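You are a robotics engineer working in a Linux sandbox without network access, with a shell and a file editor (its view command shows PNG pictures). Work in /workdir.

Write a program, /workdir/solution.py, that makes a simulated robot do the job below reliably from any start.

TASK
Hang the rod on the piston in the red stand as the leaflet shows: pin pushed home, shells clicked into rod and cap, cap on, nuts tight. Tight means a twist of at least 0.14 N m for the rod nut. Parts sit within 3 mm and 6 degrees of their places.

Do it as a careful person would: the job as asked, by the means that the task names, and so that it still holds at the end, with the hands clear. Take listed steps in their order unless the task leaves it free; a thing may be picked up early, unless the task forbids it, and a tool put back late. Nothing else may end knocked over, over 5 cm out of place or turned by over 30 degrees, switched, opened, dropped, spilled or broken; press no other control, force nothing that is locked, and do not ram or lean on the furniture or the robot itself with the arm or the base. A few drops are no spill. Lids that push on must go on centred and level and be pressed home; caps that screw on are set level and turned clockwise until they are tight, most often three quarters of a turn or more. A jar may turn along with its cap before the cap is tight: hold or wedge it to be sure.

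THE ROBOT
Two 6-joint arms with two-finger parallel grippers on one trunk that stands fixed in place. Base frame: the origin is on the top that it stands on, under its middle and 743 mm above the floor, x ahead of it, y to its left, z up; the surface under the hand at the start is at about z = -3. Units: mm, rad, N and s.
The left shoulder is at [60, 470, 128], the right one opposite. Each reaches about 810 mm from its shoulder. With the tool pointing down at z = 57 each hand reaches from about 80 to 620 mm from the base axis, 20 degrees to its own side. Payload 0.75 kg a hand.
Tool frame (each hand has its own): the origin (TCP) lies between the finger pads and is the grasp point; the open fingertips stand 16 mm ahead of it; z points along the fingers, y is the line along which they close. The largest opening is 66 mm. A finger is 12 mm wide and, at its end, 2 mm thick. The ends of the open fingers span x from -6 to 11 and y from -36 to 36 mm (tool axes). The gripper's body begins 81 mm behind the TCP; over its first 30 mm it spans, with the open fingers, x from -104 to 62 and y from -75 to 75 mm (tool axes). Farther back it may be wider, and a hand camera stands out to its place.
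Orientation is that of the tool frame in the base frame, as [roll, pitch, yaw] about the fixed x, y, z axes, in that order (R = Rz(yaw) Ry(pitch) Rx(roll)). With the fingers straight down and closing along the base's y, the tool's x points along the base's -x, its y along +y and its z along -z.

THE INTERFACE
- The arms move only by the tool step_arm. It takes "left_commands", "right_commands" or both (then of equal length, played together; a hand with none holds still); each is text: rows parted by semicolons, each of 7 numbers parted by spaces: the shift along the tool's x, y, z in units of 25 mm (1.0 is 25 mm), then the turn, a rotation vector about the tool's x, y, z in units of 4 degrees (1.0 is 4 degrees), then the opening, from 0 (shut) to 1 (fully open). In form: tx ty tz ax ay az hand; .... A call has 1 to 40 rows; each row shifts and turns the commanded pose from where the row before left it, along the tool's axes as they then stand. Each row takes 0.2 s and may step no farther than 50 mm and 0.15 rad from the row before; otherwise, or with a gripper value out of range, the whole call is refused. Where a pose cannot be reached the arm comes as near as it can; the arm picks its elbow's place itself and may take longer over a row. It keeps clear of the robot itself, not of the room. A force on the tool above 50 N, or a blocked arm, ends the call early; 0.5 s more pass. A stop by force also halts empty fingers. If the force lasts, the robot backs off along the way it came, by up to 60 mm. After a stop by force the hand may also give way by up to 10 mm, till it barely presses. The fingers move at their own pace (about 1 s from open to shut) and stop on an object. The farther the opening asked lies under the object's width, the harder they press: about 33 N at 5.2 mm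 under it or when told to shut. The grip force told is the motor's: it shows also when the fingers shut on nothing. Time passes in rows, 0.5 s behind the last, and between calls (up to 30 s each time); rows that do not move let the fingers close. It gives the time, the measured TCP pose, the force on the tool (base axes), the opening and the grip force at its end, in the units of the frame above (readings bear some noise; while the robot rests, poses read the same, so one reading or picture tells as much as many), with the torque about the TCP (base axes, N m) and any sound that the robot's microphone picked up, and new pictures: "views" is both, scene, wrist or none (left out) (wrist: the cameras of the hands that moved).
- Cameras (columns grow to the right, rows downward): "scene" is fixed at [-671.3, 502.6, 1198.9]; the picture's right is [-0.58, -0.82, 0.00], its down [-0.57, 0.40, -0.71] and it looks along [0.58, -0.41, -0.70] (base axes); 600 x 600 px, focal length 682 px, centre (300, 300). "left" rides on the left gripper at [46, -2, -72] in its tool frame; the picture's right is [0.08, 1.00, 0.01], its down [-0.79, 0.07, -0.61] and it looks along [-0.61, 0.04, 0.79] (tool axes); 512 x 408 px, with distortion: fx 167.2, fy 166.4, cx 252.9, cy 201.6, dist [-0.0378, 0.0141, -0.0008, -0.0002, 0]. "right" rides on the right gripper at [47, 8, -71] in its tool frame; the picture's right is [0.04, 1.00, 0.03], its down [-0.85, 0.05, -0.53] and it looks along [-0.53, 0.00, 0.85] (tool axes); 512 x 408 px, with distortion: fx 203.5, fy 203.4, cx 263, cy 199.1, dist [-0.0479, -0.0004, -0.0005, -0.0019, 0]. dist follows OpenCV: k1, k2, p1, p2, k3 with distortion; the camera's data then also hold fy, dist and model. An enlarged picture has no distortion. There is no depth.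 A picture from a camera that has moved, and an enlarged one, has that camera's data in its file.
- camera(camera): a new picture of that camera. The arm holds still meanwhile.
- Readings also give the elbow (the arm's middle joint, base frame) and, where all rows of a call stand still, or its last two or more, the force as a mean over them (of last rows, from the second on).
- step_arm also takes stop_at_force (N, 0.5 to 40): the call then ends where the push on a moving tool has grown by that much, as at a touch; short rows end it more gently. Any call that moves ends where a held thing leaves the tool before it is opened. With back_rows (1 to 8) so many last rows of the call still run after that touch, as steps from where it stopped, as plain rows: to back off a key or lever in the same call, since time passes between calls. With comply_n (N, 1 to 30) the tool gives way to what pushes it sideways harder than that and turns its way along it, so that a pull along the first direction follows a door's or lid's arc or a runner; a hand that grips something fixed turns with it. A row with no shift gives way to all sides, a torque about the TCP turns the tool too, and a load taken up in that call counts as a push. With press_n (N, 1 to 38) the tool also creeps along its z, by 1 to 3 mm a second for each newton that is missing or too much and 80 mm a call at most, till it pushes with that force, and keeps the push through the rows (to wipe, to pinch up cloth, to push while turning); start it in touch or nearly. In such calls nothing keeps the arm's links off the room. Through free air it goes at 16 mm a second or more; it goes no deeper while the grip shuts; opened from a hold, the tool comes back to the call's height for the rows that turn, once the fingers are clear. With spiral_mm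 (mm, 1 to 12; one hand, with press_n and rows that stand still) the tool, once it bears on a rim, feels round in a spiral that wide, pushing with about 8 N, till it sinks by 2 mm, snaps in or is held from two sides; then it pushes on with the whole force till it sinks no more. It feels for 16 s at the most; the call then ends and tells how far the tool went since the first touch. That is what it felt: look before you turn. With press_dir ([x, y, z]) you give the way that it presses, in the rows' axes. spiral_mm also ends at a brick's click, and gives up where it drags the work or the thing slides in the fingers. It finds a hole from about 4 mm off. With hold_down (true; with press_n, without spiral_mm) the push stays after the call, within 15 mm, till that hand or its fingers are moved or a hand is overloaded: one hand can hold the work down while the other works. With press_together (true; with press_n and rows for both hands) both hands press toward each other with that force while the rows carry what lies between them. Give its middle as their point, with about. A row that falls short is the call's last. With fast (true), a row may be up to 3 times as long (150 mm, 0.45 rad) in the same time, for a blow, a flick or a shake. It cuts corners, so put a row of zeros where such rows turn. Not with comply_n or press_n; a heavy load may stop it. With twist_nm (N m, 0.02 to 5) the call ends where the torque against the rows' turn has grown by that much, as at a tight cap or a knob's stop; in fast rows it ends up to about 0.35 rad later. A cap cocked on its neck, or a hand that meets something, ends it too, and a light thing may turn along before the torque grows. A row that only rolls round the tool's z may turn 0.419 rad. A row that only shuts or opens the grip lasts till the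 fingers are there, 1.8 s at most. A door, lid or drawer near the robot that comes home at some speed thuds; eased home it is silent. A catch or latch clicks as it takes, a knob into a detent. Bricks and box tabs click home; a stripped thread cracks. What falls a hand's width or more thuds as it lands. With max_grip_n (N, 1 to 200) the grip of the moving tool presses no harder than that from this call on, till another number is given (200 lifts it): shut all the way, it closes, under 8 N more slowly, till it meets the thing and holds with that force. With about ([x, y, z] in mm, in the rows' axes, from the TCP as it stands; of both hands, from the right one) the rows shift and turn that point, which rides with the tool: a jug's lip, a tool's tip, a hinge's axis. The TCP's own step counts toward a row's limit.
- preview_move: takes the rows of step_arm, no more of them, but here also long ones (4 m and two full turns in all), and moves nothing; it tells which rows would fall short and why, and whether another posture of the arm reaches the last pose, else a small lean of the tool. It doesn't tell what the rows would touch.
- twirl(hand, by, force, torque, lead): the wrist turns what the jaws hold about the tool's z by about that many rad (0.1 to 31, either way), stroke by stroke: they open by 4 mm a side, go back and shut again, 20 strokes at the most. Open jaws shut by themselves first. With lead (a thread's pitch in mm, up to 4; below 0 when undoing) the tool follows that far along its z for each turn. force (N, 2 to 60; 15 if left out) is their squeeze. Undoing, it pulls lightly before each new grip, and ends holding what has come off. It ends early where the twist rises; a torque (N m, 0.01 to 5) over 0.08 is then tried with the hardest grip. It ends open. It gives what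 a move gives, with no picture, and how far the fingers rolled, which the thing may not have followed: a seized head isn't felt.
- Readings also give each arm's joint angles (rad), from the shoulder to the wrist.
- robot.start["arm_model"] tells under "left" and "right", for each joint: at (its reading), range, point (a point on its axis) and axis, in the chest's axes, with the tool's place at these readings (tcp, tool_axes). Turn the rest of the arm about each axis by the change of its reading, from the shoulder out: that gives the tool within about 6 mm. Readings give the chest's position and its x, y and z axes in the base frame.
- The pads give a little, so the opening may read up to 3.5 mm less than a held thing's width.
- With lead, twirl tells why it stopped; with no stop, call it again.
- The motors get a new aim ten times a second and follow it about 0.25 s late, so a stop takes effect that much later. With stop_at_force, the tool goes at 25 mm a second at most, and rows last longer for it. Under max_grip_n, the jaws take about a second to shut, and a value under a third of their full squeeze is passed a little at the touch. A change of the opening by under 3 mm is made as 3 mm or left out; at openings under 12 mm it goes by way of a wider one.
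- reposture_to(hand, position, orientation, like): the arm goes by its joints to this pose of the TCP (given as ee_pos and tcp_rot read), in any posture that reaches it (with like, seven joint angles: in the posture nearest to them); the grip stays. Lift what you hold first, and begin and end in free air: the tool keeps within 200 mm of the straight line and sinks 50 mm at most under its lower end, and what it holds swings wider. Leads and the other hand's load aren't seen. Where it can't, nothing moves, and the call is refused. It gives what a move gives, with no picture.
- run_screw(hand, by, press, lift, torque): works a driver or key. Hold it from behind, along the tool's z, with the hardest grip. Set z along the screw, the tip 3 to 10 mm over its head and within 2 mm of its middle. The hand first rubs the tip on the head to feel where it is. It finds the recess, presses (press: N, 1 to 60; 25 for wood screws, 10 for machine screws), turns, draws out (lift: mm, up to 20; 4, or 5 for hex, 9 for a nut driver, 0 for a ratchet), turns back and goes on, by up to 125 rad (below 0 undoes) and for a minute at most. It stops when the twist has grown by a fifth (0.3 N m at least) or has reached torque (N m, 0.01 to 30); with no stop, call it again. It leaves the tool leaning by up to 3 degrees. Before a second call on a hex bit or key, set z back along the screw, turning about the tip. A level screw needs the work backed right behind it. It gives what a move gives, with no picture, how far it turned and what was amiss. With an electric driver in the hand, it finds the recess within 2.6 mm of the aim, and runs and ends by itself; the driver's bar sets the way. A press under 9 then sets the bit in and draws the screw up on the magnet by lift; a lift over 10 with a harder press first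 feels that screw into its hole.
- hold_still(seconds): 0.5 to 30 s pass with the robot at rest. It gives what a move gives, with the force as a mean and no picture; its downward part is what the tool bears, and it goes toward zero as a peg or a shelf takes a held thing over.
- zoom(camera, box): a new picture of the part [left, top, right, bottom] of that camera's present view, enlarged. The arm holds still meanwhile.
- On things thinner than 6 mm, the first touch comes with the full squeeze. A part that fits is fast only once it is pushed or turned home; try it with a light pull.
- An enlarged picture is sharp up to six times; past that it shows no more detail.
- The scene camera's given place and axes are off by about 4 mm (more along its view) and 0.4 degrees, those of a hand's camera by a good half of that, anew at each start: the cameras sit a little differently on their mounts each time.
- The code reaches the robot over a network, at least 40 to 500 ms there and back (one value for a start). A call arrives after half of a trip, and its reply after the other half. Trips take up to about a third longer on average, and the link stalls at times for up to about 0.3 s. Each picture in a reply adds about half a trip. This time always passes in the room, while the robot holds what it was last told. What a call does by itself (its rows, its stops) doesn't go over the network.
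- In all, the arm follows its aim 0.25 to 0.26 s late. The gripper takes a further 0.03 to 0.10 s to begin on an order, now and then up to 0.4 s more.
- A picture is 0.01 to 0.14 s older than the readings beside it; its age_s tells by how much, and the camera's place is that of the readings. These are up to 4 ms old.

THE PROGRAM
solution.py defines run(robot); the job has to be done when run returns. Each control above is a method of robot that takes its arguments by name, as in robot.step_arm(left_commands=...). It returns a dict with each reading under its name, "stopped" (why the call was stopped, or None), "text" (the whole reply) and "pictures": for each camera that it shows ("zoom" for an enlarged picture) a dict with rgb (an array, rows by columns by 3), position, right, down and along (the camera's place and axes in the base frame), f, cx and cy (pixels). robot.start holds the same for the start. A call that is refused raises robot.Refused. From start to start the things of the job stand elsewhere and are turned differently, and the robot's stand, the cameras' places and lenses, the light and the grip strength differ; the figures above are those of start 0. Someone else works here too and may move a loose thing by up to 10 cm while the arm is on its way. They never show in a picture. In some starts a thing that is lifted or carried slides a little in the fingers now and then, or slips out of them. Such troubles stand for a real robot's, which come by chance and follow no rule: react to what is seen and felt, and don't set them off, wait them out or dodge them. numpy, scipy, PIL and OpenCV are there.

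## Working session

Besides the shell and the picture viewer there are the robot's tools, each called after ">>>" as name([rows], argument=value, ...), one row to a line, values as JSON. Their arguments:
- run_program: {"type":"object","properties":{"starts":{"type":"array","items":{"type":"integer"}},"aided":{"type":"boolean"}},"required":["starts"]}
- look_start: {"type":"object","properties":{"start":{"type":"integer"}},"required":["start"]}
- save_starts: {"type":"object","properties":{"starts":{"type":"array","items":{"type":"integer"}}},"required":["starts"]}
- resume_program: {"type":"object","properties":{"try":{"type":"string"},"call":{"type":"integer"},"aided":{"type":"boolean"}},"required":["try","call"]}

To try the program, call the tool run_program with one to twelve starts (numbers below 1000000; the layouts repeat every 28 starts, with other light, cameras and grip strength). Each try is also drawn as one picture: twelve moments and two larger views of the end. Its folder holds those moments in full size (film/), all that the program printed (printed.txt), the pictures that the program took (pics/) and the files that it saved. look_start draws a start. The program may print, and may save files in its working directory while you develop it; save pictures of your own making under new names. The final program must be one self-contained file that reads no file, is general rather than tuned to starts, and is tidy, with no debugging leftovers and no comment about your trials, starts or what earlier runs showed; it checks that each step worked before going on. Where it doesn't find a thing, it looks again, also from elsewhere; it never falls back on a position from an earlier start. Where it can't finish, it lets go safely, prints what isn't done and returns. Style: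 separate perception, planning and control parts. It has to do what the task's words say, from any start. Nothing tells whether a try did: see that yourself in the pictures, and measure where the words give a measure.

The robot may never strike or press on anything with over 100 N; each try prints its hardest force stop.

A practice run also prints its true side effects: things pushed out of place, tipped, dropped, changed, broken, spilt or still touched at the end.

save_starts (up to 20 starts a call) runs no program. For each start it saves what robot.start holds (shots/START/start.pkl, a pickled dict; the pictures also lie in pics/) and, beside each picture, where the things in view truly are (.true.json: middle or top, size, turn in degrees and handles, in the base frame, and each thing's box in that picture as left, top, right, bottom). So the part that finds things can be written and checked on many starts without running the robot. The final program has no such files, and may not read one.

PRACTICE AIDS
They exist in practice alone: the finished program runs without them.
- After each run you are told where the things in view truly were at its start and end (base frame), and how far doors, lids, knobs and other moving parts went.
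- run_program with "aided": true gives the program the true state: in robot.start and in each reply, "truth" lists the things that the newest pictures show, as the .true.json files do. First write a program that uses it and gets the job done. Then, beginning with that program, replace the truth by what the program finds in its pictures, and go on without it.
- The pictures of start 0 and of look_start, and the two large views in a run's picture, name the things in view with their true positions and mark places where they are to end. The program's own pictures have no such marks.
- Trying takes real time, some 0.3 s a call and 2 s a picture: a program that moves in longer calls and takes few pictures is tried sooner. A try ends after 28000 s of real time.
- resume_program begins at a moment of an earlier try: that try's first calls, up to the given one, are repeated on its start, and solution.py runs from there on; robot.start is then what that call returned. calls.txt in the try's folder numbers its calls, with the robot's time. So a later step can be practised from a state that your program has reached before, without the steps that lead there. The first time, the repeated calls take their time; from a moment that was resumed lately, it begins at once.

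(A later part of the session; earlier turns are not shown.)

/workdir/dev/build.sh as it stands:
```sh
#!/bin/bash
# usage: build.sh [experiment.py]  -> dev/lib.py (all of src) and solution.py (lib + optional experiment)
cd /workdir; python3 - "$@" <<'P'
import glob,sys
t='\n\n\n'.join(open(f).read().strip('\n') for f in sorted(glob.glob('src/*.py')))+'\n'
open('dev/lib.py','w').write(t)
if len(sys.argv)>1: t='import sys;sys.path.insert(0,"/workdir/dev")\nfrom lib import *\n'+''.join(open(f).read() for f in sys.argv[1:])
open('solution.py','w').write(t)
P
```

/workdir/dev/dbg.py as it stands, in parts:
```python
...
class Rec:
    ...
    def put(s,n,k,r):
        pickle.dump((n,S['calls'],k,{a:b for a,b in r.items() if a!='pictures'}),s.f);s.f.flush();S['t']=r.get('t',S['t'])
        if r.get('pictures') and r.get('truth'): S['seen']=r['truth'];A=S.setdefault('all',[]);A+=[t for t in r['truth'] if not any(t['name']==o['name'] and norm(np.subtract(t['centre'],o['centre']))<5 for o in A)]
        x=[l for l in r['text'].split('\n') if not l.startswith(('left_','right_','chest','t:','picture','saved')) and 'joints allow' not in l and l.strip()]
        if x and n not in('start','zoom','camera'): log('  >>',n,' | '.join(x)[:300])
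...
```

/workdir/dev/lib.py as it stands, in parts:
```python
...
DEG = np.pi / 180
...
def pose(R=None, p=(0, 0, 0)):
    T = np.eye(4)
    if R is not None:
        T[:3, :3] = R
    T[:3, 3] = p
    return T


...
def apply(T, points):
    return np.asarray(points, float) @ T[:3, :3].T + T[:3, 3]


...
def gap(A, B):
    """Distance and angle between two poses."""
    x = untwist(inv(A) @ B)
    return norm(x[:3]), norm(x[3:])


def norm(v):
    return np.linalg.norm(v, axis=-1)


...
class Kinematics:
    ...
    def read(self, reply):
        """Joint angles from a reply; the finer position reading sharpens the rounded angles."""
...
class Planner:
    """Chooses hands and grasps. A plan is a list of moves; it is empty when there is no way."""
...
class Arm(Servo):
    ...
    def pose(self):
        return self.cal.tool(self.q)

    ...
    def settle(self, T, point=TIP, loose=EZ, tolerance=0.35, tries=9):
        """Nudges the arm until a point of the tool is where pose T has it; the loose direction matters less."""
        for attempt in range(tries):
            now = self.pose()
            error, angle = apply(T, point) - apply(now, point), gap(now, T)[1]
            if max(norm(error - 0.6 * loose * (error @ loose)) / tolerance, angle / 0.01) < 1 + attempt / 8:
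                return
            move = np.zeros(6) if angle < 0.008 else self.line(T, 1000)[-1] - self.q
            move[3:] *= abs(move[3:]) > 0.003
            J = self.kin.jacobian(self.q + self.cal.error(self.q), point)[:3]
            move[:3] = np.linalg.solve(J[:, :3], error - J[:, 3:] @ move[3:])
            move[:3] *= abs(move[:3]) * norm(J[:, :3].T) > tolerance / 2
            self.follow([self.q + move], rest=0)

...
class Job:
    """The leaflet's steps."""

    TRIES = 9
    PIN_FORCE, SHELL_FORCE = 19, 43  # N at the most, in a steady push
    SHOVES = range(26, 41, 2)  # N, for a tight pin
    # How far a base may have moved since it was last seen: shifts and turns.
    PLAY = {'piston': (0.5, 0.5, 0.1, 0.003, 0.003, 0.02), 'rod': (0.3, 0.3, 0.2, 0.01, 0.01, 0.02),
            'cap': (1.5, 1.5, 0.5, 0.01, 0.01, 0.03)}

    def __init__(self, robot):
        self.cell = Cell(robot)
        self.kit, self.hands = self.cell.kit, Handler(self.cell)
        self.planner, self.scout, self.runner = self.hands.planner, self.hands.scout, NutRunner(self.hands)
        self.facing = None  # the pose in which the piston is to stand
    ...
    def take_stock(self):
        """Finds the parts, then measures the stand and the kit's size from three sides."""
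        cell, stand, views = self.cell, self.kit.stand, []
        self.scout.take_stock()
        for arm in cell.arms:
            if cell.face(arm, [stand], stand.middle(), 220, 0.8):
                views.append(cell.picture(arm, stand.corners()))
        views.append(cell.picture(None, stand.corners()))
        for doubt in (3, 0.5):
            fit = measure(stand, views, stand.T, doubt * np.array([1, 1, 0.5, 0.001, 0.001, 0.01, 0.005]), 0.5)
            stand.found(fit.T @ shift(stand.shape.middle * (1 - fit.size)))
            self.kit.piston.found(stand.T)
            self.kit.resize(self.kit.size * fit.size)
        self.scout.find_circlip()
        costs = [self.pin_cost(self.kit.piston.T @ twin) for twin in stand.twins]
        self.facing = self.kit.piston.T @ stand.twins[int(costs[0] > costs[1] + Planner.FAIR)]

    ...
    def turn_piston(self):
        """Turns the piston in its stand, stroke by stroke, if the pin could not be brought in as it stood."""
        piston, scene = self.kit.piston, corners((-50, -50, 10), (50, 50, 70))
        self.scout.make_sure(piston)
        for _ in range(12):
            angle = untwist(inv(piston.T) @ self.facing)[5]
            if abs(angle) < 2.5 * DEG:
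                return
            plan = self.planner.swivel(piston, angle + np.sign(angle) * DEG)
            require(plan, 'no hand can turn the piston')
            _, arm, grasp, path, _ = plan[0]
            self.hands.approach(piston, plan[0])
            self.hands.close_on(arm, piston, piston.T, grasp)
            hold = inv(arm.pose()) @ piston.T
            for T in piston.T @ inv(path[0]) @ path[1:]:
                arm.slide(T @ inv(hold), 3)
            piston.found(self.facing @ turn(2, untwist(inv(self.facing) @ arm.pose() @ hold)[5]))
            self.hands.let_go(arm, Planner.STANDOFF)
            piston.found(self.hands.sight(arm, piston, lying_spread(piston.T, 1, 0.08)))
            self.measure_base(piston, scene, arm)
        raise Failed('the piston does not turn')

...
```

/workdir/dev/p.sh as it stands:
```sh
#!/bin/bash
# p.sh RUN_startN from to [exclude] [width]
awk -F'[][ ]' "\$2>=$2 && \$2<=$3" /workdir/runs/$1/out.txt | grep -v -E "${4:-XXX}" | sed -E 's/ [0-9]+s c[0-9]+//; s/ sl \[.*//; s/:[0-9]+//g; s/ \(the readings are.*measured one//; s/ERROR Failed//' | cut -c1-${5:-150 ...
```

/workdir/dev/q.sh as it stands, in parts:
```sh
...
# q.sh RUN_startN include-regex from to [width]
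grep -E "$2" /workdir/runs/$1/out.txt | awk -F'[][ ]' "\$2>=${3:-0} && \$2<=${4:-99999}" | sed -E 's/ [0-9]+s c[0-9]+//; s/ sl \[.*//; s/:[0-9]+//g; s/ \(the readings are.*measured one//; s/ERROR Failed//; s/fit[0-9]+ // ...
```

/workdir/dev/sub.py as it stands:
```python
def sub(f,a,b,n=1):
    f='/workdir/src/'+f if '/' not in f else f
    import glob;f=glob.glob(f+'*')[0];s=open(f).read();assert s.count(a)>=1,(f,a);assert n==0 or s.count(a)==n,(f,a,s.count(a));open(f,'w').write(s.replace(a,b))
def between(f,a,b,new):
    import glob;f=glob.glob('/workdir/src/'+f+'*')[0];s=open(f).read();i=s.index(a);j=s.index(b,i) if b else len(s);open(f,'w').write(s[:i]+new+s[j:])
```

```bash
cd /workdir; for f in runs/03[4-9]*/out.txt; do grep -v '>>' $f | grep -A1 -E 'settle [a-z]+ 9 ' | grep -v '^--' | paste - - | sed -E "s|^|$(basename $(dirname $f)) |; s/ [0-9]+s c[0-9]+//g" | cut -c1-130; done | grep -v 039_start[37][76] | head -20; grep -l "missing 6.02" runs/03*/out.txt
```

```text
034_start32 [123] settle right 9 err [-1.29 0.44 -0.17] deg 0.33	[126] fit11 measure_base stand sc 0.47 [406, 448, 374] [-0. 0.02 
034_start32 [476] settle right 9 err [ 1. -0.26 0.27] deg 0.32	[479] fit67 measure_base rod sc 0.58 [32, 235, 448] [-0.11 -0.04 -0
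034_start32 [576] settle right 9 err [ 0.1 -0.04 1.11] deg 0.24	[583] push right 7 missing 3.30 e 6.00 err [-0.05 -0.12 3.3 ] deg 
034_start35 [594] settle left 9 err [-0.29 -0.89 -0.13] deg 0.15	[597] fit70 measure_base cap sc 0.53 [113, 316, 310] [ 0.06 0.44 
034_start35 [740] settle right 9 err [-0.14 0.04 -0. ] deg 0.26	[743] fit102 measure_base rod sc 0.55 [49, 209, 188] [-0.02 -0.05 
034_start35 [968] settle right 9 err [-0.48 0.14 -1.21] deg 0.18	[969] grip nut right dw -0.15
034_start61 [449] settle left 9 err [-0.22 0.4 -0.01] deg 0.42	[467] push left 18 missing 3.04 e 10.00 err [ 0.4 -0.68 3.04] deg 0
034_start67 [605] settle left 9 err [-1.28 -0.5 0.07] deg 0.40	[608] fit81 measure_base rod sc 0.59 [53, 420, 456] [-0.08 0.08 -0.
034_start68 [653] settle right 9 err [0.45 0.94 0.9 ] deg 0.21	[661] push right 8 missing 0.55 e 2.00 err [ 0.24 -0.3 0.55] deg 0.
034_start69 [513] settle left 9 err [ 0.27 0.55 -0.99] deg 0.11	[519] push left 6 missing 3.59 e 6.00 err [-0.05 0.33 3.59] deg 0.
034_start69 [644] settle left 9 err [-0.13 0.34 0.43] deg 0.07	[645] grip nut left dw -0.28
034_start73 [146] settle right 9 err [ 0.4 0.57 -0.42] deg 0.28	[149] fit21 measure_base stand sc 0.44 [209, 381, 355] [ 0. 0. -0.
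034_start73 [329] settle right 9 err [ 0.51 -0.92 -0.8 ] deg 0.67	[331] push right 2 missing -0.96 e 1.50 err [0.89 0.86 0.78] deg
034_start73 [481] settle right 9 err [ 0.74 -0.03 -0.95] deg 0.18	[484] fit97 measure_base rod sc 0.54 [120, 212, 366] [ 0.25 -0.1
034_start73 [929] settle right 9 err [ 0.07 -1.09 -0.04] deg 0.19	[930] grip nut right dw -0.21
034_start73 [1026] settle right 9 err [ 0.55 -0.16 -1.27] deg 0.24	[1027] grip nut right dw -0.21
034_start75 [120] settle right 9 err [-0.11 0.5 0.05] deg 0.36	[122] fit11 measure_base stand sc 0.47 [287, 375] [ 0. 0.01 0. -0.0
036_start77 [445] settle right 9 err [3.95 1.57 1.1 ] deg 0.86	[449] push right 4 missing 6.02 e 2.00 err [5.87 0.6 3.31] deg 1.32
037_start68 [370] settle right 9 err [ 0.26 -0.15 0.36] deg 0.40	[376] push right 6 missing 0.04 e 1.50 err [ 0.7 -0.72 0.04] deg 
037_start72 [430] settle right 9 err [0.15 0.36 0.06] deg 0.54	[438] push right 8 missing 0.97 e 2.00 err [0.27 0.02 0.97] deg 0.2
runs/036_start77/out.txt
```

```bash
cd /workdir; dev/p.sh 036_start77 405 500 '>>|measure_base' 140 | head -30; grep -B1 ' grip piston' runs/040_start76/out.txt | grep -v '>>' | grep -c 'missing [3-9]\|missing 1[0-9]'; grep -v '>>' runs/040_start76/out.txt | grep -E 'push.*missing ([1-9]|1[0-9])\.' | cut -c1-120 | head
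```

```text
[407] fit96 sight shell sc 0.67 [142, 161] [ 0.05 0.25 -0. -0.22 -0.05 -0.03]
[409] settle right 1 err [-0.25 0.59 0.28] deg 0.16
[410] push right 1 missing -0.03 e 0.00 err [ 0.16 -0.88 -0.02] deg 0.15 F [0.1, 0.7, 1.9]
[411] grip shell right dw -0.25
[413] travel right [ 1.44 -0.12 2.33 0. 0.88 -2.87] [ 97. -206. 55.]
[416] settle right 1 err [0.24 0.28 0.11] deg 0.25
[424] push right 8 missing 1.85 e 2.00 err [0.01 0.44 1.85] deg 0.24 F [-0.7, 0.6, 8.9]
[427] RELOCATED shell [ 107.57 -205.27 1.25]
[428] travel right [ 0.72 0.14 2.26 0.69 1.24 -2.42] [ 159. -225. 53.]
[432] fit97 sight shell sc 0.71 [192, 169] [-0.06 -0.64 -0.98 2.26 -0.13 -0.16]
[435] fit98 sight shell sc 0.68 [192, 169] [ 0.03 -0.02 0.25 0.02 0.01 -0.01]
[445] settle right 9 err [3.95 1.57 1.1 ] deg 0.86
[449] push right 4 missing 6.02 e 2.00 err [5.87 0.6 3.31] deg 1.32 F [20.2, 9.8, -1.9]
[450] grip shell right dw -1.43
[452] travel right [ 2. 0.1 2.29 -0.67 1.22 -0.61] [ 79. -215. 56.]
[459] settle right 5 err [-0.19 -0.2 -0.28] deg 0.38
[466] push right 7 missing 4.86 e 2.00 err [0.52 0.11 4.86] deg 0.45 F [-1.5, -0.9, 10.6]
[469] RELOCATED shell [ 101.94 -215.61 6.05]
[470] travel right [ 1.43 -0.26 2.35 -0.01 1.01 0.05] [ 99. -231. 86.]
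[474] fit99 sight shell sc 0.62 [164, 194] [-0.33 -0.18 -1.35 2.3 0.29 -0.29]
[477] fit100 sight shell sc 0.67 [144, 194] [-0.12 0.43 -0.84 0.7 0.01 -0.03]
[479] settle right 1 err [ 0.09 -0.28 0.14] deg 0.23
[483] push right 4 missing -1.06 e 1.50 err [ 0.06 -1.41 -1.13] deg 0.34 F [0.4, -0.1, 1.9]
[484] grip shell right dw -1.39
[486] travel right [ 1.09 0.17 1.91 0. 1.02 -0.84] [ 238. -140. 69.]
[489] travel left [-0.85 0.45 1.94 -1.74 0.92 -2.17] [256. -5. 71.]
[493] fit102 align shell sc 0.55 [119, 169, 13] [ 0.43 0.91 -1.12 1.68 -0.82 6.7 ]
[493] align shell in cap [-0.77 3.9 40.55 2.16 -0.73 6.77] w 16.30
[499] settle right 5 err [-0.28 -0.09 -0.43] deg 0.09

1
[209 482s c37] push left 4 missing 7.65 e 2.00 err [6.18 0.62 7.83] deg 1.31 F [10.9, 3.2, 30.8]
[2059 3940s c417] push right 22 missing 1.84 e 8.00 err [-0.27 0.54 1.84] deg 0.27 F [1.2, 9.2, 5.5]
[2157 4106s c423] push left 6 missing 3.02 e 13.53 err [ 3.01 -0.81 0.03] deg 0.44 F [13.4, -0.7, -6.3]
```

```bash
cd /workdir/dev; cat > /tmp/p.py <<'E'
from sub import *
sub('31','''        for attempt in range(tries):
            now = self.pose()
            error, angle = apply(T, point) - apply(now, point), gap(now, T)[1]
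            if max(norm(error - 0.6 * loose * (error @ loose)) / tolerance, angle / 0.01) < 1 + attempt / 8:
                return
''','''        last = np.inf
        for attempt in range(tries):
            now = self.pose()
            error, angle = apply(T, point) - apply(now, point), gap(now, T)[1]
            held_up, last = norm(error) > max(0.85 * last, 3), norm(error)
            if held_up or max(norm(error - 0.6 * loose * (error @ loose)) / tolerance, angle / 0.01) < 1 + attempt / 8:
                return
''')
sub('36',"for _ in range(12):\n            angle","for _ in range(14):\n            angle")
sub('36',"angle + np.sign(angle) * DEG)\n            require","angle + np.sign(angle) * self.BACKLASH)\n            require")
sub('36',"    # How far a base","    BACKLASH = 4.5 * DEG  # by which the piston stays behind the fingers that turn it\n    # How far a base")
sub('36',"costs[1] + Planner.FAIR","costs[1] + 10")
E
PYTHONPATH=.:$PYTHONPATH python3 /tmp/p.py; ./build.sh; cd ..; wc solution.py
python3 -c "import solution"; sed -n 140,193p src/22_space.py; cat src/21_calibration.py
```

```text
  2873  17712 144247 solution.py
            length, done, last = max(norm((b - a) * self.SWEEP), 1e-6), 0., a
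            while True:
                q = b if done >= length else a + (b - a) * done / length
                spare = self.clearance(q) - min([margin] + [c + 0.1 * norm((q - e) * self.SWEEP) for e, c in ends])
                if spare < 0:
                    return last
                if q is b:
                    return b
                done, last = done + max(spare, 7), q if abs(q[4]) > 0.2 else last

        corners_ = self.connect(start, goal, reach)
        route = [start]
        while len(corners_) > 1:
            skip = next(i for i in range(len(corners_) - 1, 0, -1) if i == 1 or reach(corners_[0], corners_[i]) is corners_[i])
            corners_ = corners_[skip:]
            route.append(corners_[0])
        return route

    def connect(self, start, goal, reach):
        """Grows a tree of clear moves from each end until the two meet."""
        if reach(start, goal) is goal:
            return [start, goal]
        random = np.random.default_rng(1)
        trees = [[start]], [[goal]]
        for attempt in range(240):
            near, far = trees[attempt % 2], trees[1 - attempt % 2]
            if attempt < 6:
                end = near[0][0]
                aim = self.cal.reading(shift(EZ * 50 * (1 + attempt // 2)) @ self.cal.tool(end), np.sign(end[4]))
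            else:
                aim = start + (goal - start) * random.random() - np.array([0, 0.5, 0.1, 0, 0, 0]) * random.random()
                aim = aim + random.standard_normal(6) * (0.1 + attempt / 200)
            if not self.kin.within_limits(aim, 0.1) or abs(aim[4]) < 0.2:
                continue
            grown = []
            for tree in (near, far):
                branch = min(tree, key=lambda path: norm((path[-1] - aim) * self.SWEEP))
                aim = reach(branch[-1], aim)
                grown.append(branch + [aim])
                tree.append(grown[-1])
            if grown[0][-1] is grown[1][-1]:
                path = grown[0] + grown[1][-2::-1]
                return path if path[0] is start else path[::-1]
        raise Failed(f'the {self.kin.hand} arm finds no clear way')


def eased(route):
    """Rows of joint angles along a route, slow at each corner."""
    rows = []
    for a, b in zip(route, route[1:]):
        count = int(max(norm((b - a) * Space.SWEEP) / 34, np.abs(b - a).max() / 0.1)) + 2
        t = np.linspace(0, 1, count + 1)[1:]
        rows += list(a + np.outer(0.35 * t + 0.65 * (1 - np.cos(np.pi * t)) / 2, b - a))
    return rows
class Calibration:
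    """Where an arm's hand and camera truly are for given joint readings, learnt from pictures."""

    SPREAD = np.r_[[0.015] * 3, [0.05] * 3,  # expected sizes of the joints' offsets,
                   [0.003] * 6,  # of their errors in gain,
                   [0.003] * 3, [0.01] * 3,  # of their bending per N m,
                   [2.] * 3, [0.005] * 3,  # of the camera's shift and turn on the hand,
                   [1.] * 3, 0.007, 0.007]  # and of the arm's shift and tilt on the bench
    # Scatter of the joints that the model cannot explain.
    PLAY = np.array([0.0006, 0.0005, 0.0005, 0.001, 0.001, 0.001])

    def __init__(self, kinematics, seat):
        self.kin = kinematics
        self.told_seat = seat
        self.x, self.certainty = np.zeros(len(self.SPREAD)), np.eye(len(self.SPREAD))
        self.mount = np.eye(4)

    def error(self, q, x=None):
        p = (self.x if x is None else x) * self.SPREAD
        return p[:6] + p[6:12] * q + p[12:18] * self.kin.gravity(q)

    def seat(self, x=None):
        """The camera's pose in the tool's frame."""
        return self.told_seat @ twist(((self.x if x is None else x) * self.SPREAD)[18:24])

    def mounting(self, x):
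        """How the whole arm is displaced."""
        foot = shift(self.kin.shoulder * [1, 1, 0])
        return foot @ twist(np.r_[(x * self.SPREAD)[24:], 0]) @ inv(foot)

    def tool(self, q, x=None):
        return (self.mount if x is None else self.mounting(x)) @ self.kin.fk(q + self.error(q, x))

    def chain(self, q):
        """The tool's true pose, and a true point on each joint's axis."""
        T, points, _ = self.kin.chain(q + self.error(q))
        return self.mount @ T, apply(self.mount, points)

    def reading(self, T, bend=1, margin=0.06):
        """The joint readings at which the tool truly has this pose, or None."""
        true = self.kin.ik(inv(self.mount) @ T, bend)
        if not self.kin.within_limits(true, -0.1):
            return None
        q = true - self.error(true - self.x[:6] * self.SPREAD[:6])
        return q if self.kin.within_limits(q, margin) else None

    def camera_misfit(self, q, camera, information):
        """The misfit, as a function of the unknowns, with a camera pose that was found on the bench."""
        axes = (self.kin.fk(q) @ self.told_seat)[:3, :3].T
        J = np.kron(np.eye(2), axes) @ self.kin.jacobian(q, self.told_seat[:3, 3]) * self.PLAY
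        scatter = J @ J.T + 4 * np.linalg.inv(information.T @ information) + np.diag(np.repeat([0.1, 3e-4], 3) ** 2)
        weight = np.linalg.inv(np.linalg.cholesky(scatter))
        return lambda x, remap=np.asarray: weight @ untwist(inv(self.tool(q, x) @ self.seat(x)) @ remap(camera))

    def fingertip_misfit(self, seen):
        """The misfit with the fingertips' place as seen in the camera's own axes."""
        return lambda x: (apply(self.seat(x), seen) - TIP) / 0.2

    def doubts(self, x):
        return self.certainty @ (x - self.x)

    def learn(self, misfit):
        """Takes in one observation. One that is far from all that is known only raises doubts."""
        fit = least_squares(lambda x: np.r_[self.doubts(x), misfit(x)], self.x, method='lm', ftol=1e-4)
        if fit.cost < 40:
            self.x, self.certainty = fit.x, np.linalg.qr(fit.jac, mode='r')
            self.mount = self.mounting(self.x)
        else:
            self.certainty = np.linalg.qr(np.vstack([self.certainty, np.eye(len(self.x))]), mode='r') / np.sqrt(2)


def tie_bench_to_arms(bench, sightings):
    """Shifts, turns and scales the bench map to suit both arms' kinematics, and calibrates them.

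    sightings gives, for each calibration, its (joint readings, located view, information).
    """
    spread = np.array([25, 25, 10, 0.015, 0.015])
    misfits = {c: [c.camera_misfit(q, view.T, information) for q, view, information in rows]
               for c, rows in sightings.items()}

    def remap(g):
        dx, dy, dz, yaw, growth = g * spread
        origin = np.array([200, 0, bench.z])
        return lambda T: (pose(rot(2, yaw), origin + [dx, dy, dz])
                          @ pose(T[:3, :3], (T[:3, 3] - origin) * (1 + growth)))

    def residuals(x):
        rows = [x[:5]]
        for c, own in zip(misfits, np.split(x[5:], len(misfits))):
            rows += [c.doubts(own)] + [misfit(own, remap(x[:5])) for misfit in misfits[c]]
        return np.concatenate(rows)

    start = np.concatenate([np.zeros(5)] + [c.x for c in misfits])
    start = least_squares(residuals, start, method='lm', ftol=1e-2).x
    g = least_squares(residuals, start, loss='soft_l1', f_scale=3, max_nfev=6).x[:5]
    for view in bench.views:
        view.T = remap(g)(view.T)
    bench.z += g[2] * spread[2]
    for c, rows in sightings.items():
        for q, view, information in rows:
            c.learn(c.camera_misfit(q, view.T, information))
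```

>>> run_program(starts=[93,104])

```text
start 93: the program ran to its end; ended at 2617 s after 1361 calls; force stops 1, the hardest at 50 N; side effects: none; picture: runs/041_start93/film.png
truly, at the start (base frame, mm): studded rod middle [119.0, 185.0, 8.0], turned -176.0 degrees; wrist pin middle [148.0, 306.0, 19.0], turned -93.0 degrees; rod cap middle [277.0, 133.0, 12.0], turned -156.0 degrees; bearing shell middle [112.0, 91.0, 8.0], turned 177.0 degrees; bearing shell middle [220.0, -85.0, 6.0], turned -149.0 degrees; rod nut middle [274.0, -172.0, 3.0], turned -53.0 degrees; rod nut middle [40.0, -234.0, 3.0], turned 138.0 degrees; leaflet middle [486.0, 165.0, 119.0], turned -86.0 degrees; bare piston middle [140.0, -14.0, 37.0], turned 177.0 degrees
truly, at the end (base frame, mm): studded rod middle [140.0, -13.0, 115.0], turned -3.0 degrees; wrist pin middle [139.0, -14.0, 40.0], turned -93.0 degrees; rod cap middle [140.0, -12.0, 186.0], turned 177.0 degrees; bearing shell middle [140.0, -12.0, 182.0], turned -3.0 degrees; bearing shell middle [140.0, -12.0, 158.0], turned 178.0 degrees; rod nut middle [142.0, 20.0, 201.0], turned -103.0 degrees; rod nut middle [139.0, -43.0, 202.0], turned 135.0 degrees
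Trouble: the shell is not where it should be.
Trouble: the right arm stopped: stopped in row 17 (right hand): the force on the tool passed its limit at 50 N (the readings are from after the stop); the commanded pose is now the measured one.

start 104: the program ran to its end; ended at 2319 s after 1349 calls; force stops 0; side effects: none; picture: runs/041_start104/film.png
truly, at the start (base frame, mm): studded rod middle [141.0, 180.0, 5.0], turned 146.0 degrees; wrist pin middle [103.0, 323.0, 17.0], turned -89.0 degrees; rod cap middle [271.0, -38.0, 10.0], turned -94.0 degrees; bearing shell middle [80.0, -75.0, 19.0], turned 129.0 degrees; bearing shell middle [237.0, -260.0, 6.0], turned 61.0 degrees; rod nut middle [151.0, -280.0, 0.0], turned 31.0 degrees; rod nut middle [133.0, -352.0, 0.0], turned -103.0 degrees; leaflet middle [395.0, 332.0, 134.0], turned -92.0 degrees; lead chart middle [714.0, 316.0, 137.0], turned 91.0 degrees
truly, at the end (base frame, mm): studded rod middle [119.0, 3.0, 116.0], turned 2.0 degrees; wrist pin middle [120.0, 3.0, 39.0], turned -89.0 degrees; rod cap middle [119.0, 4.0, 190.0], turned 2.0 degrees; bearing shell middle [119.0, 4.0, 186.0], turned 1.0 degrees; bearing shell middle [119.0, 4.0, 161.0], turned 2.0 degrees; rod nut middle [120.0, -29.0, 206.0], turned -123.0 degrees; rod nut middle [118.0, 37.0, 205.0], turned -122.0 degrees; leaflet middle [395.0, 332.0, 134.0], turned -92.0 degrees
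Trouble: the left arm stopped: stopped in row 5 (left hand): the arm was blocked (hand on something outside); the commanded pose is now the measured one.
Trouble: the right arm stopped: stopped in row 9 (right hand): the held thing left the tool; the commanded pose is now the measured one.
Trouble: the shell is not where it should be.
```

View /workdir/runs/041_start93/film.png

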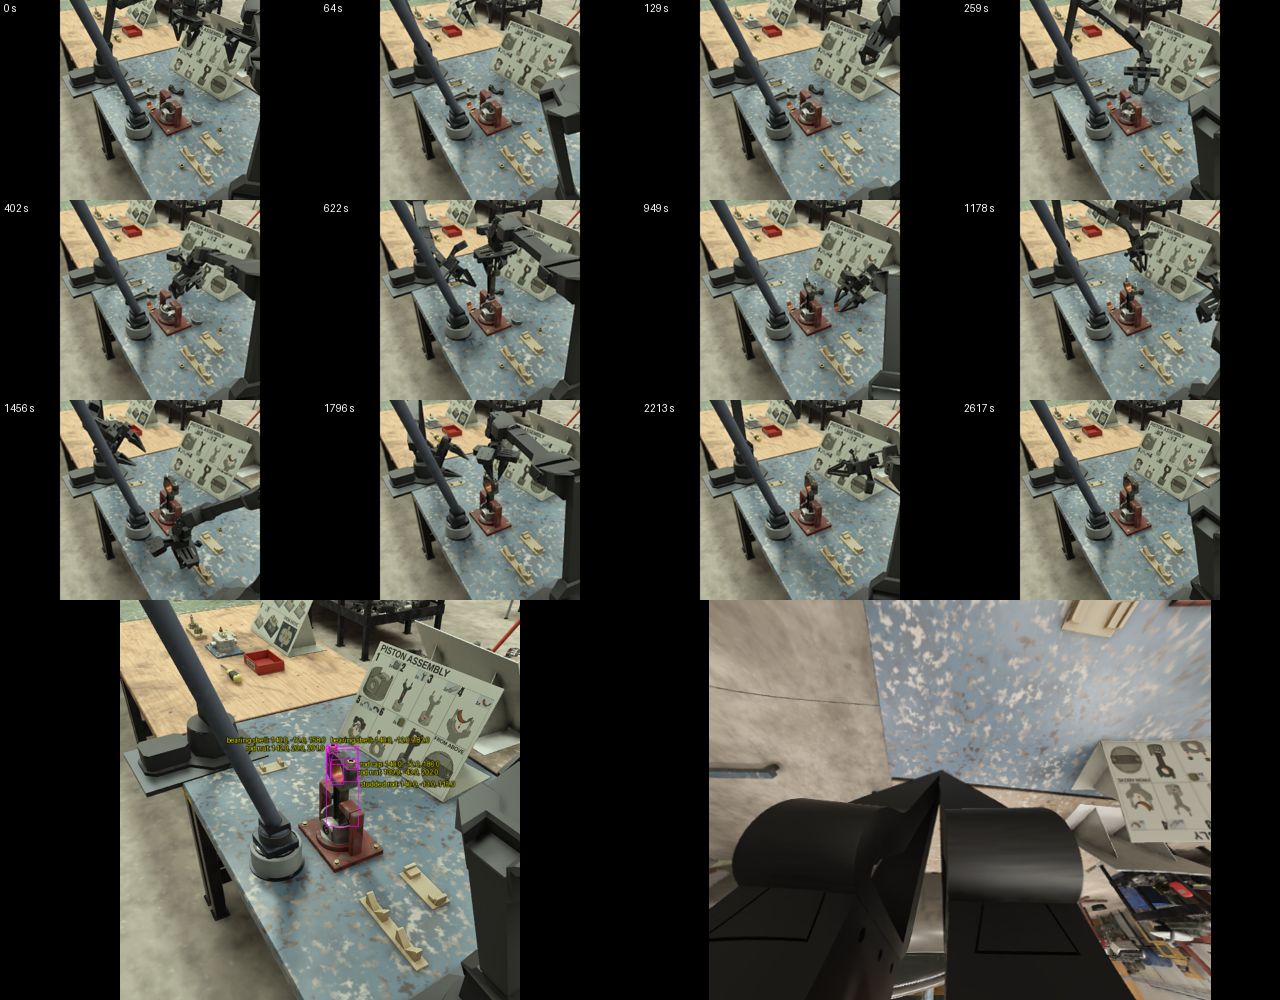

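```bash
cd /workdir; cp solution.py dev/solution_041.py; ls runs/041_start93 runs/041_start93/film; head -c 600 runs/041_start93/calls.txt; grep -n -i -E "stop|block" runs/041_start93/calls.txt | cut -c1-200 | head; grep -n -i -E "stop|block" runs/041_start104/calls.txt | cut -c1-200| head
```

```text
runs/041_start93:
calls.txt
film
film.png
pics
printed.txt
solution.py

runs/041_start93/film:
00_0s.png
01_64s.png
02_129s.png
03_259s.png
04_402s.png
05_622s.png
06_949s.png
07_1178s.png
08_1456s.png
09_1796s.png
10_2213s.png
11_2617s.png
1 1.6 s step_arm
2 8.3 s step_arm
3 10.5 s step_arm
4 16.9 s step_arm
5 17.3 s zoom
6 17.7 s zoom
7 18.3 s zoom
8 18.8 s zoom
9 19.2 s zoom
10 19.7 s zoom
11 23.9 s step_arm
12 24.2 s camera
13 27.7 s step_arm
14 29.9 s step_arm
15 30.2 s zoom
16 32.0 s step_arm
17 32.4 s zoom
18 34.2 s step_arm
19 34.5 s zoom
20 35.0 s camera
21 39.0 s step_arm
22 39.3 s camera
23 45.3 s step_arm
24 45.7 s camera
25 54.4 s step_arm
26 54.7 s camera
27 64.0 s step_arm
28 65.4 s step_arm
29 65.8 s camera
30 73.8 s step_arm
31 74.2 s camera
32 78.2 s step_arm
33 78.5 s camera
34 84.7 s step_arm
35 88.4 s step_ar
```

```bash
cd /workdir/dev; python3 - <<'E'
s=open('dbg.py').read()
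s=s.replace("'t:','picture','saved'))","'t:','picture','saved','stops so far'))")
open('dbg.py','w').write(s)
E
./build.sh dev/e11.py; cat ../solution.py | head -3
```

```text
import sys;sys.path.insert(0,"/workdir/dev")
from lib import *
from dbg import *
```

>>> run_program(starts=[93,104,84,85,86,87,88,89,91,92,94,95], aided=true)

```text
start 93: the program ran to its end; ended at 5465 s after 2664 calls; force stops 0; side effects: none; picture: runs/042_start93/film.png
truly, at the start (base frame, mm): studded rod middle [119.0, 185.0, 8.0], turned -176.0 degrees; wrist pin middle [148.0, 306.0, 19.0], turned -93.0 degrees; rod cap middle [277.0, 133.0, 12.0], turned -156.0 degrees; bearing shell middle [112.0, 91.0, 8.0], turned 177.0 degrees; bearing shell middle [220.0, -85.0, 6.0], turned -149.0 degrees; rod nut middle [274.0, -172.0, 3.0], turned -53.0 degrees; rod nut middle [40.0, -234.0, 3.0], turned 138.0 degrees; leaflet middle [486.0, 165.0, 119.0], turned -86.0 degrees; bare piston middle [140.0, -14.0, 37.0], turned 177.0 degrees
truly, at the end (base frame, mm): studded rod middle [140.0, -13.0, 115.0], turned -3.0 degrees; wrist pin middle [139.0, -14.0, 40.0], turned 87.0 degrees; rod cap middle [140.0, -12.0, 186.0], turned -3.0 degrees; bearing shell middle [140.0, -12.0, 182.0], turned -3.0 degrees; bearing shell middle [140.0, -13.0, 158.0], turned 177.0 degrees; rod nut middle [141.0, 20.0, 201.0], turned -101.0 degrees; rod nut middle [138.0, -44.0, 202.0], turned 136.0 degrees

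start 104: the program ran to its end; ended at 3843 s after 2025 calls; force stops 0; side effects: none; picture: runs/042_start104/film.png
truly, at the start (base frame, mm): studded rod middle [141.0, 180.0, 5.0], turned 146.0 degrees; wrist pin middle [103.0, 323.0, 17.0], turned -89.0 degrees; rod cap middle [271.0, -38.0, 10.0], turned -94.0 degrees; bearing shell middle [80.0, -75.0, 19.0], turned 129.0 degrees; bearing shell middle [237.0, -260.0, 6.0], turned 61.0 degrees; rod nut middle [151.0, -280.0, 0.0], turned 31.0 degrees; rod nut middle [133.0, -352.0, 0.0], turned -103.0 degrees; leaflet middle [395.0, 332.0, 134.0], turned -92.0 degrees; lead chart middle [714.0, 316.0, 137.0], turned 91.0 degrees
truly, at the end (base frame, mm): studded rod middle [118.0, 2.0, 116.0], turned 2.0 degrees; rod cap middle [274.0, -50.0, 10.0], turned -106.0 degrees; bearing shell middle [274.0, -50.0, 15.0], turned -106.0 degrees; bearing shell middle [118.0, 1.0, 161.0], turned 2.0 degrees; rod nut middle [151.0, -280.0, 0.0], turned 31.0 degrees; rod nut middle [133.0, -352.0, 0.0], turned -103.0 degrees; leaflet middle [395.0, 332.0, 134.0], turned -92.0 degrees

start 84: the program ran to its end; ended at 1499 s after 636 calls; force stops 0; side effects: wj piston is still touched; picture: runs/042_start84/film.png
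truly, at the start (base frame, mm): studded rod middle [190.0, 132.0, 7.0], turned 131.0 degrees; wrist pin middle [155.0, 298.0, 18.0], turned -90.0 degrees; rod cap middle [-4.0, -275.0, 12.0], turned -58.0 degrees; bearing shell middle [296.0, -198.0, 8.0], turned -27.0 degrees; bearing shell middle [288.0, -338.0, 8.0], turned 75.0 degrees; rod nut middle [154.0, -131.0, 3.0], turned 136.0 degrees; rod nut middle [46.0, -130.0, 3.0], turned 110.0 degrees; leaflet middle [465.0, 301.0, 127.0], turned -75.0 degrees; lead chart middle [766.0, 273.0, 126.0], turned 90.0 degrees
truly, at the end (base frame, mm): studded rod middle [250.0, -2.0, 12.0], turned -115.0 degrees; wrist pin middle [480.0, -9.0, 6.0], turned 158.0 degrees; rod cap middle [-4.0, -275.0, 12.0], turned -58.0 degrees; bearing shell middle [296.0, -198.0, 8.0], turned -27.0 degrees; bearing shell middle [288.0, -338.0, 8.0], turned 75.0 degrees; rod nut middle [154.0, -131.0, 3.0], turned 136.0 degrees; rod nut middle [46.0, -130.0, 3.0], turned 110.0 degrees; leaflet middle [466.0, 302.0, 127.0], turned -75.0 degrees

start 85: the program ran to its end; ended at 783 s after 424 calls; force stops 0; side effects: none; picture: runs/042_start85/film.png
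truly, at the start (base frame, mm): studded rod middle [399.0, -150.0, 6.0], turned -12.0 degrees; wrist pin middle [382.0, -251.0, 18.0], turned 89.0 degrees; rod cap middle [528.0, 372.0, 11.0], turned 177.0 degrees; bearing shell middle [484.0, 234.0, 7.0], turned 135.0 degrees; bearing shell middle [398.0, 317.0, 7.0], turned 178.0 degrees; rod nut middle [529.0, 126.0, 1.0], turned -134.0 degrees; rod nut middle [273.0, 130.0, 1.0], turned 61.0 degrees; leaflet middle [176.0, -106.0, 125.0], turned 90.0 degrees; bare piston middle [377.0, 69.0, 36.0], turned -1.0 degrees
truly, at the end (base frame, mm): studded rod middle [376.0, 70.0, 114.0], turned 177.0 degrees; wrist pin middle [361.0, -99.0, 5.0], turned -1.0 degrees; rod cap middle [528.0, 372.0, 11.0], turned 177.0 degrees; bearing shell middle [484.0, 234.0, 7.0], turned 135.0 degrees; bearing shell middle [398.0, 317.0, 7.0], turned 178.0 degrees; rod nut middle [529.0, 126.0, 1.0], turned -134.0 degrees; rod nut middle [273.0, 130.0, 1.0], turned 61.0 degrees

start 86: the program ran to its end; ended at 2257 s after 1250 calls; force stops 0; side effects: none; picture: runs/042_start86/film.png
truly, at the start (base frame, mm): studded rod middle [232.0, 227.0, 9.0], turned 171.0 degrees; wrist pin middle [160.0, 341.0, 20.0], turned -89.0 degrees; rod cap middle [13.0, -347.0, 14.0], turned -55.0 degrees; bearing shell middle [341.0, -205.0, 10.0], turned -123.0 degrees; bearing shell middle [275.0, -347.0, 10.0], turned -71.0 degrees; rod nut middle [284.0, -129.0, 5.0], turned -60.0 degrees; rod nut middle [183.0, -190.0, 5.0], turned -60.0 degrees; leaflet middle [460.0, 301.0, 124.0], turned -81.0 degrees
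truly, at the end (base frame, mm): studded rod middle [176.0, 22.0, 105.0], turned 2.0 degrees; wrist pin middle [176.0, 22.0, 38.0], turned 92.0 degrees; rod cap middle [176.0, 23.0, 168.0], turned 2.0 degrees; bearing shell middle [176.0, 22.0, 143.0], turned -178.0 degrees; bearing shell middle [176.0, 23.0, 165.0], turned -179.0 degrees; rod nut middle [175.0, 51.0, 182.0], turned 100.0 degrees; rod nut middle [178.0, -6.0, 182.0], turned 103.0 degrees; leaflet middle [460.0, 301.0, 124.0], turned -81.0 degrees

start 87: the program ran to its end; ended at 3774 s after 1512 calls; force stops 1, the hardest at 50 N; side effects: wj piston tipped; picture: runs/042_start87/film.png
truly, at the start (base frame, mm): studded rod middle [194.0, 216.0, 3.0], turned 156.0 degrees; wrist pin middle [200.0, 351.0, 14.0], turned -96.0 degrees; rod cap middle [306.0, 60.0, 8.0], turned -49.0 degrees; bearing shell middle [130.0, -106.0, 3.0], turned -64.0 degrees; bearing shell middle [64.0, -335.0, 3.0], turned -61.0 degrees; rod nut middle [249.0, -233.0, -2.0], turned 5.0 degrees; rod nut middle [199.0, -255.0, -2.0], turned -21.0 degrees; bare piston middle [178.0, 32.0, 31.0], turned 174.0 degrees; leaflet middle [513.0, 347.0, 117.0], turned -90.0 degrees
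truly, at the end (base frame, mm): studded rod middle [93.0, -16.0, 3.0], turned 106.0 degrees; wrist pin middle [352.0, 311.0, 12.0], turned 160.0 degrees; rod cap middle [306.0, 60.0, 8.0], turned -49.0 degrees; bearing shell middle [136.0, -110.0, 3.0], turned -80.0 degrees; bearing shell middle [64.0, -335.0, 3.0], turned -61.0 degrees; rod nut middle [249.0, -233.0, -2.0], turned 5.0 degrees; rod nut middle [199.0, -255.0, -2.0], turned -21.0 degrees; bare piston middle [369.0, 351.0, 30.0], turned -110.0 degrees; leaflet middle [560.0, 339.0, 117.0], turned -86.0 degrees

start 88: the program ran to its end; ended at 2140 s after 1102 calls; force stops 6, the hardest at 54 N; side effects: none; picture: runs/042_start88/film.png
truly, at the start (base frame, mm): studded rod middle [174.0, 174.0, 10.0], turned 167.0 degrees; wrist pin middle [183.0, 308.0, 21.0], turned -92.0 degrees; rod cap middle [302.0, 42.0, 15.0], turned -147.0 degrees; bearing shell middle [179.0, -243.0, 11.0], turned 28.0 degrees; bearing shell middle [172.0, -330.0, 11.0], turned -123.0 degrees; rod nut middle [346.0, -216.0, 5.0], turned 68.0 degrees; rod nut middle [244.0, -318.0, 5.0], turned 40.0 degrees; leaflet middle [495.0, 219.0, 133.0], turned -91.0 degrees; bare piston middle [181.0, -12.0, 38.0], turned 178.0 degrees
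truly, at the end (base frame, mm): studded rod middle [181.0, -11.0, 112.0], turned -3.0 degrees; wrist pin middle [181.0, -12.0, 41.0], turned -93.0 degrees; rod cap middle [181.0, -10.0, 179.0], turned -3.0 degrees; bearing shell middle [181.0, -11.0, 153.0], turned -3.0 degrees; bearing shell middle [181.0, -10.0, 175.0], turned -3.0 degrees; rod nut middle [180.0, -40.0, 194.0], turned -131.0 degrees; rod nut middle [183.0, 20.0, 193.0], turned 168.0 degrees; leaflet middle [495.0, 219.0, 133.0], turned -91.0 degrees

start 89: the program ran to its end; ended at 1798 s after 1114 calls; force stops 1, the hardest at 53 N; side effects: none; picture: runs/042_start89/film.png
truly, at the start (base frame, mm): studded rod middle [188.0, 222.0, 9.0], turned -164.0 degrees; wrist pin middle [122.0, 315.0, 20.0], turned -85.0 degrees; rod cap middle [375.0, -149.0, 13.0], turned 12.0 degrees; bearing shell middle [252.0, -16.0, 9.0], turned -133.0 degrees; bearing shell middle [56.0, -325.0, 9.0], turned 49.0 degrees; rod nut middle [359.0, 21.0, 4.0], turned 158.0 degrees; rod nut middle [314.0, -363.0, 4.0], turned -45.0 degrees; leaflet middle [455.0, 350.0, 136.0], turned -88.0 degrees; lead chart middle [732.0, 351.0, 126.0], turned 95.0 degrees
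truly, at the end (base frame, mm): studded rod middle [161.0, -3.0, 110.0], turned -174.0 degrees; wrist pin middle [161.0, -3.0, 39.0], turned 96.0 degrees; rod cap middle [161.0, -3.0, 178.0], turned 6.0 degrees; bearing shell middle [161.0, -3.0, 174.0], turned 6.0 degrees; bearing shell middle [161.0, -3.0, 151.0], turned -174.0 degrees; rod nut middle [158.0, 27.0, 192.0], turned -152.0 degrees; rod nut middle [164.0, -33.0, 192.0], turned 33.0 degrees; leaflet middle [455.0, 350.0, 136.0], turned -88.0 degrees

start 91: the program ran to its end; ended at 2217 s after 1178 calls; force stops 0; side effects: none; picture: runs/042_start91/film.png
truly, at the start (base frame, mm): studded rod middle [72.0, 173.0, 1.0], turned -174.0 degrees; wrist pin middle [175.0, 338.0, 12.0], turned -94.0 degrees; rod cap middle [312.0, -67.0, 6.0], turned 0.0 degrees; bearing shell middle [197.0, 80.0, 14.0], turned 41.0 degrees; bearing shell middle [50.0, -194.0, 0.0], turned 100.0 degrees; rod nut middle [157.0, -122.0, -4.0], turned -64.0 degrees; rod nut middle [266.0, -92.0, -4.0], turned -162.0 degrees; bare piston middle [161.0, 18.0, 30.0], turned 176.0 degrees; leaflet middle [412.0, 305.0, 114.0], turned -88.0 degrees
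truly, at the end (base frame, mm): studded rod middle [161.0, 18.0, 106.0], turned 176.0 degrees; wrist pin middle [160.0, 19.0, 32.0], turned 87.0 degrees; rod cap middle [161.0, 17.0, 175.0], turned -4.0 degrees; bearing shell middle [161.0, 17.0, 171.0], turned 176.0 degrees; bearing shell middle [161.0, 18.0, 147.0], turned 176.0 degrees; rod nut middle [162.0, 48.0, 190.0], turned -113.0 degrees; rod nut middle [159.0, -14.0, 189.0], turned -50.0 degrees; leaflet middle [412.0, 305.0, 114.0], turned -88.0 degrees

start 92: the program ran to its end; ended at 1943 s after 1134 calls; force stops 0; side effects: none; picture: runs/042_start92/film.png
truly, at the start (base frame, mm): studded rod middle [190.0, 206.0, 9.0], turned -158.0 degrees; wrist pin middle [183.0, 337.0, 20.0], turned -93.0 degrees; rod cap middle [381.0, -97.0, 14.0], turned 54.0 degrees; bearing shell middle [293.0, -31.0, 9.0], turned 142.0 degrees; bearing shell middle [325.0, -209.0, 9.0], turned -150.0 degrees; rod nut middle [278.0, 62.0, 4.0], turned 160.0 degrees; rod nut middle [350.0, -361.0, 4.0], turned 126.0 degrees; bare piston middle [176.0, 16.0, 37.0], turned 177.0 degrees; leaflet middle [513.0, 197.0, 133.0], turned -85.0 degrees
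truly, at the end (base frame, mm): studded rod middle [177.0, 17.0, 111.0], turned -3.0 degrees; wrist pin middle [177.0, 17.0, 40.0], turned -92.0 degrees; rod cap middle [177.0, 18.0, 179.0], turned -2.0 degrees; bearing shell middle [177.0, 18.0, 175.0], turned 178.0 degrees; bearing shell middle [177.0, 18.0, 152.0], turned 177.0 degrees; rod nut middle [178.0, 48.0, 193.0], turned 113.0 degrees; rod nut middle [176.0, -12.0, 194.0], turned 138.0 degrees; leaflet middle [513.0, 197.0, 133.0], turned -85.0 degrees

start 94: the program ran to its end; ended at 1722 s after 978 calls; force stops 0; side effects: none; picture: runs/042_start94/film.png
truly, at the start (base frame, mm): studded rod middle [47.0, 214.0, 6.0], turned -172.0 degrees; wrist pin middle [115.0, 341.0, 17.0], turned -84.0 degrees; rod cap middle [399.0, -263.0, 10.0], turned 169.0 degrees; bearing shell middle [296.0, -94.0, 6.0], turned 97.0 degrees; bearing shell middle [305.0, -28.0, 6.0], turned 140.0 degrees; rod nut middle [262.0, -267.0, 1.0], turned 164.0 degrees; rod nut middle [188.0, -123.0, 1.0], turned -65.0 degrees; bare piston middle [158.0, 24.0, 33.0], turned -174.0 degrees; leaflet middle [358.0, 322.0, 133.0], turned -100.0 degrees
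truly, at the end (base frame, mm): studded rod middle [159.0, 24.0, 106.0], turned 7.0 degrees; wrist pin middle [158.0, 24.0, 36.0], turned 97.0 degrees; rod cap middle [159.0, 24.0, 172.0], turned 6.0 degrees; bearing shell middle [159.0, 24.0, 168.0], turned 6.0 degrees; bearing shell middle [159.0, 24.0, 145.0], turned -174.0 degrees; rod nut middle [162.0, -5.0, 186.0], turned 69.0 degrees; rod nut middle [155.0, 53.0, 186.0], turned -50.0 degrees; leaflet middle [358.0, 322.0, 133.0], turned -100.0 degrees

start 95: the program ran to its end; ended at 1133 s after 606 calls; force stops 0; side effects: none; picture: runs/042_start95/film.png
truly, at the start (base frame, mm): studded rod middle [240.0, 90.0, 1.0], turned 163.0 degrees; wrist pin middle [165.0, 239.0, 12.0], turned -96.0 degrees; rod cap middle [297.0, -228.0, 5.0], turned 110.0 degrees; bearing shell middle [212.0, -510.0, 1.0], turned 133.0 degrees; bearing shell middle [113.0, -222.0, 1.0], turned 103.0 degrees; rod nut middle [289.0, -69.0, -4.0], turned 47.0 degrees; rod nut middle [54.0, -172.0, -4.0], turned 138.0 degrees; leaflet middle [471.0, 225.0, 118.0], turned -98.0 degrees; bare piston middle [142.0, -80.0, 28.0], turned 174.0 degrees
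truly, at the end (base frame, mm): studded rod middle [61.0, -83.0, 7.0], turned -128.0 degrees; wrist pin middle [59.0, -117.0, 39.0], turned -36.0 degrees; rod cap middle [297.0, -228.0, 5.0], turned 110.0 degrees; bearing shell middle [212.0, -510.0, 1.0], turned 133.0 degrees; bearing shell middle [113.0, -222.0, 1.0], turned 103.0 degrees; rod nut middle [289.0, -69.0, -4.0], turned 47.0 degrees; rod nut middle [54.0, -172.0, -4.0], turned 138.0 degrees; leaflet middle [471.0, 225.0, 118.0], turned -98.0 degrees
```

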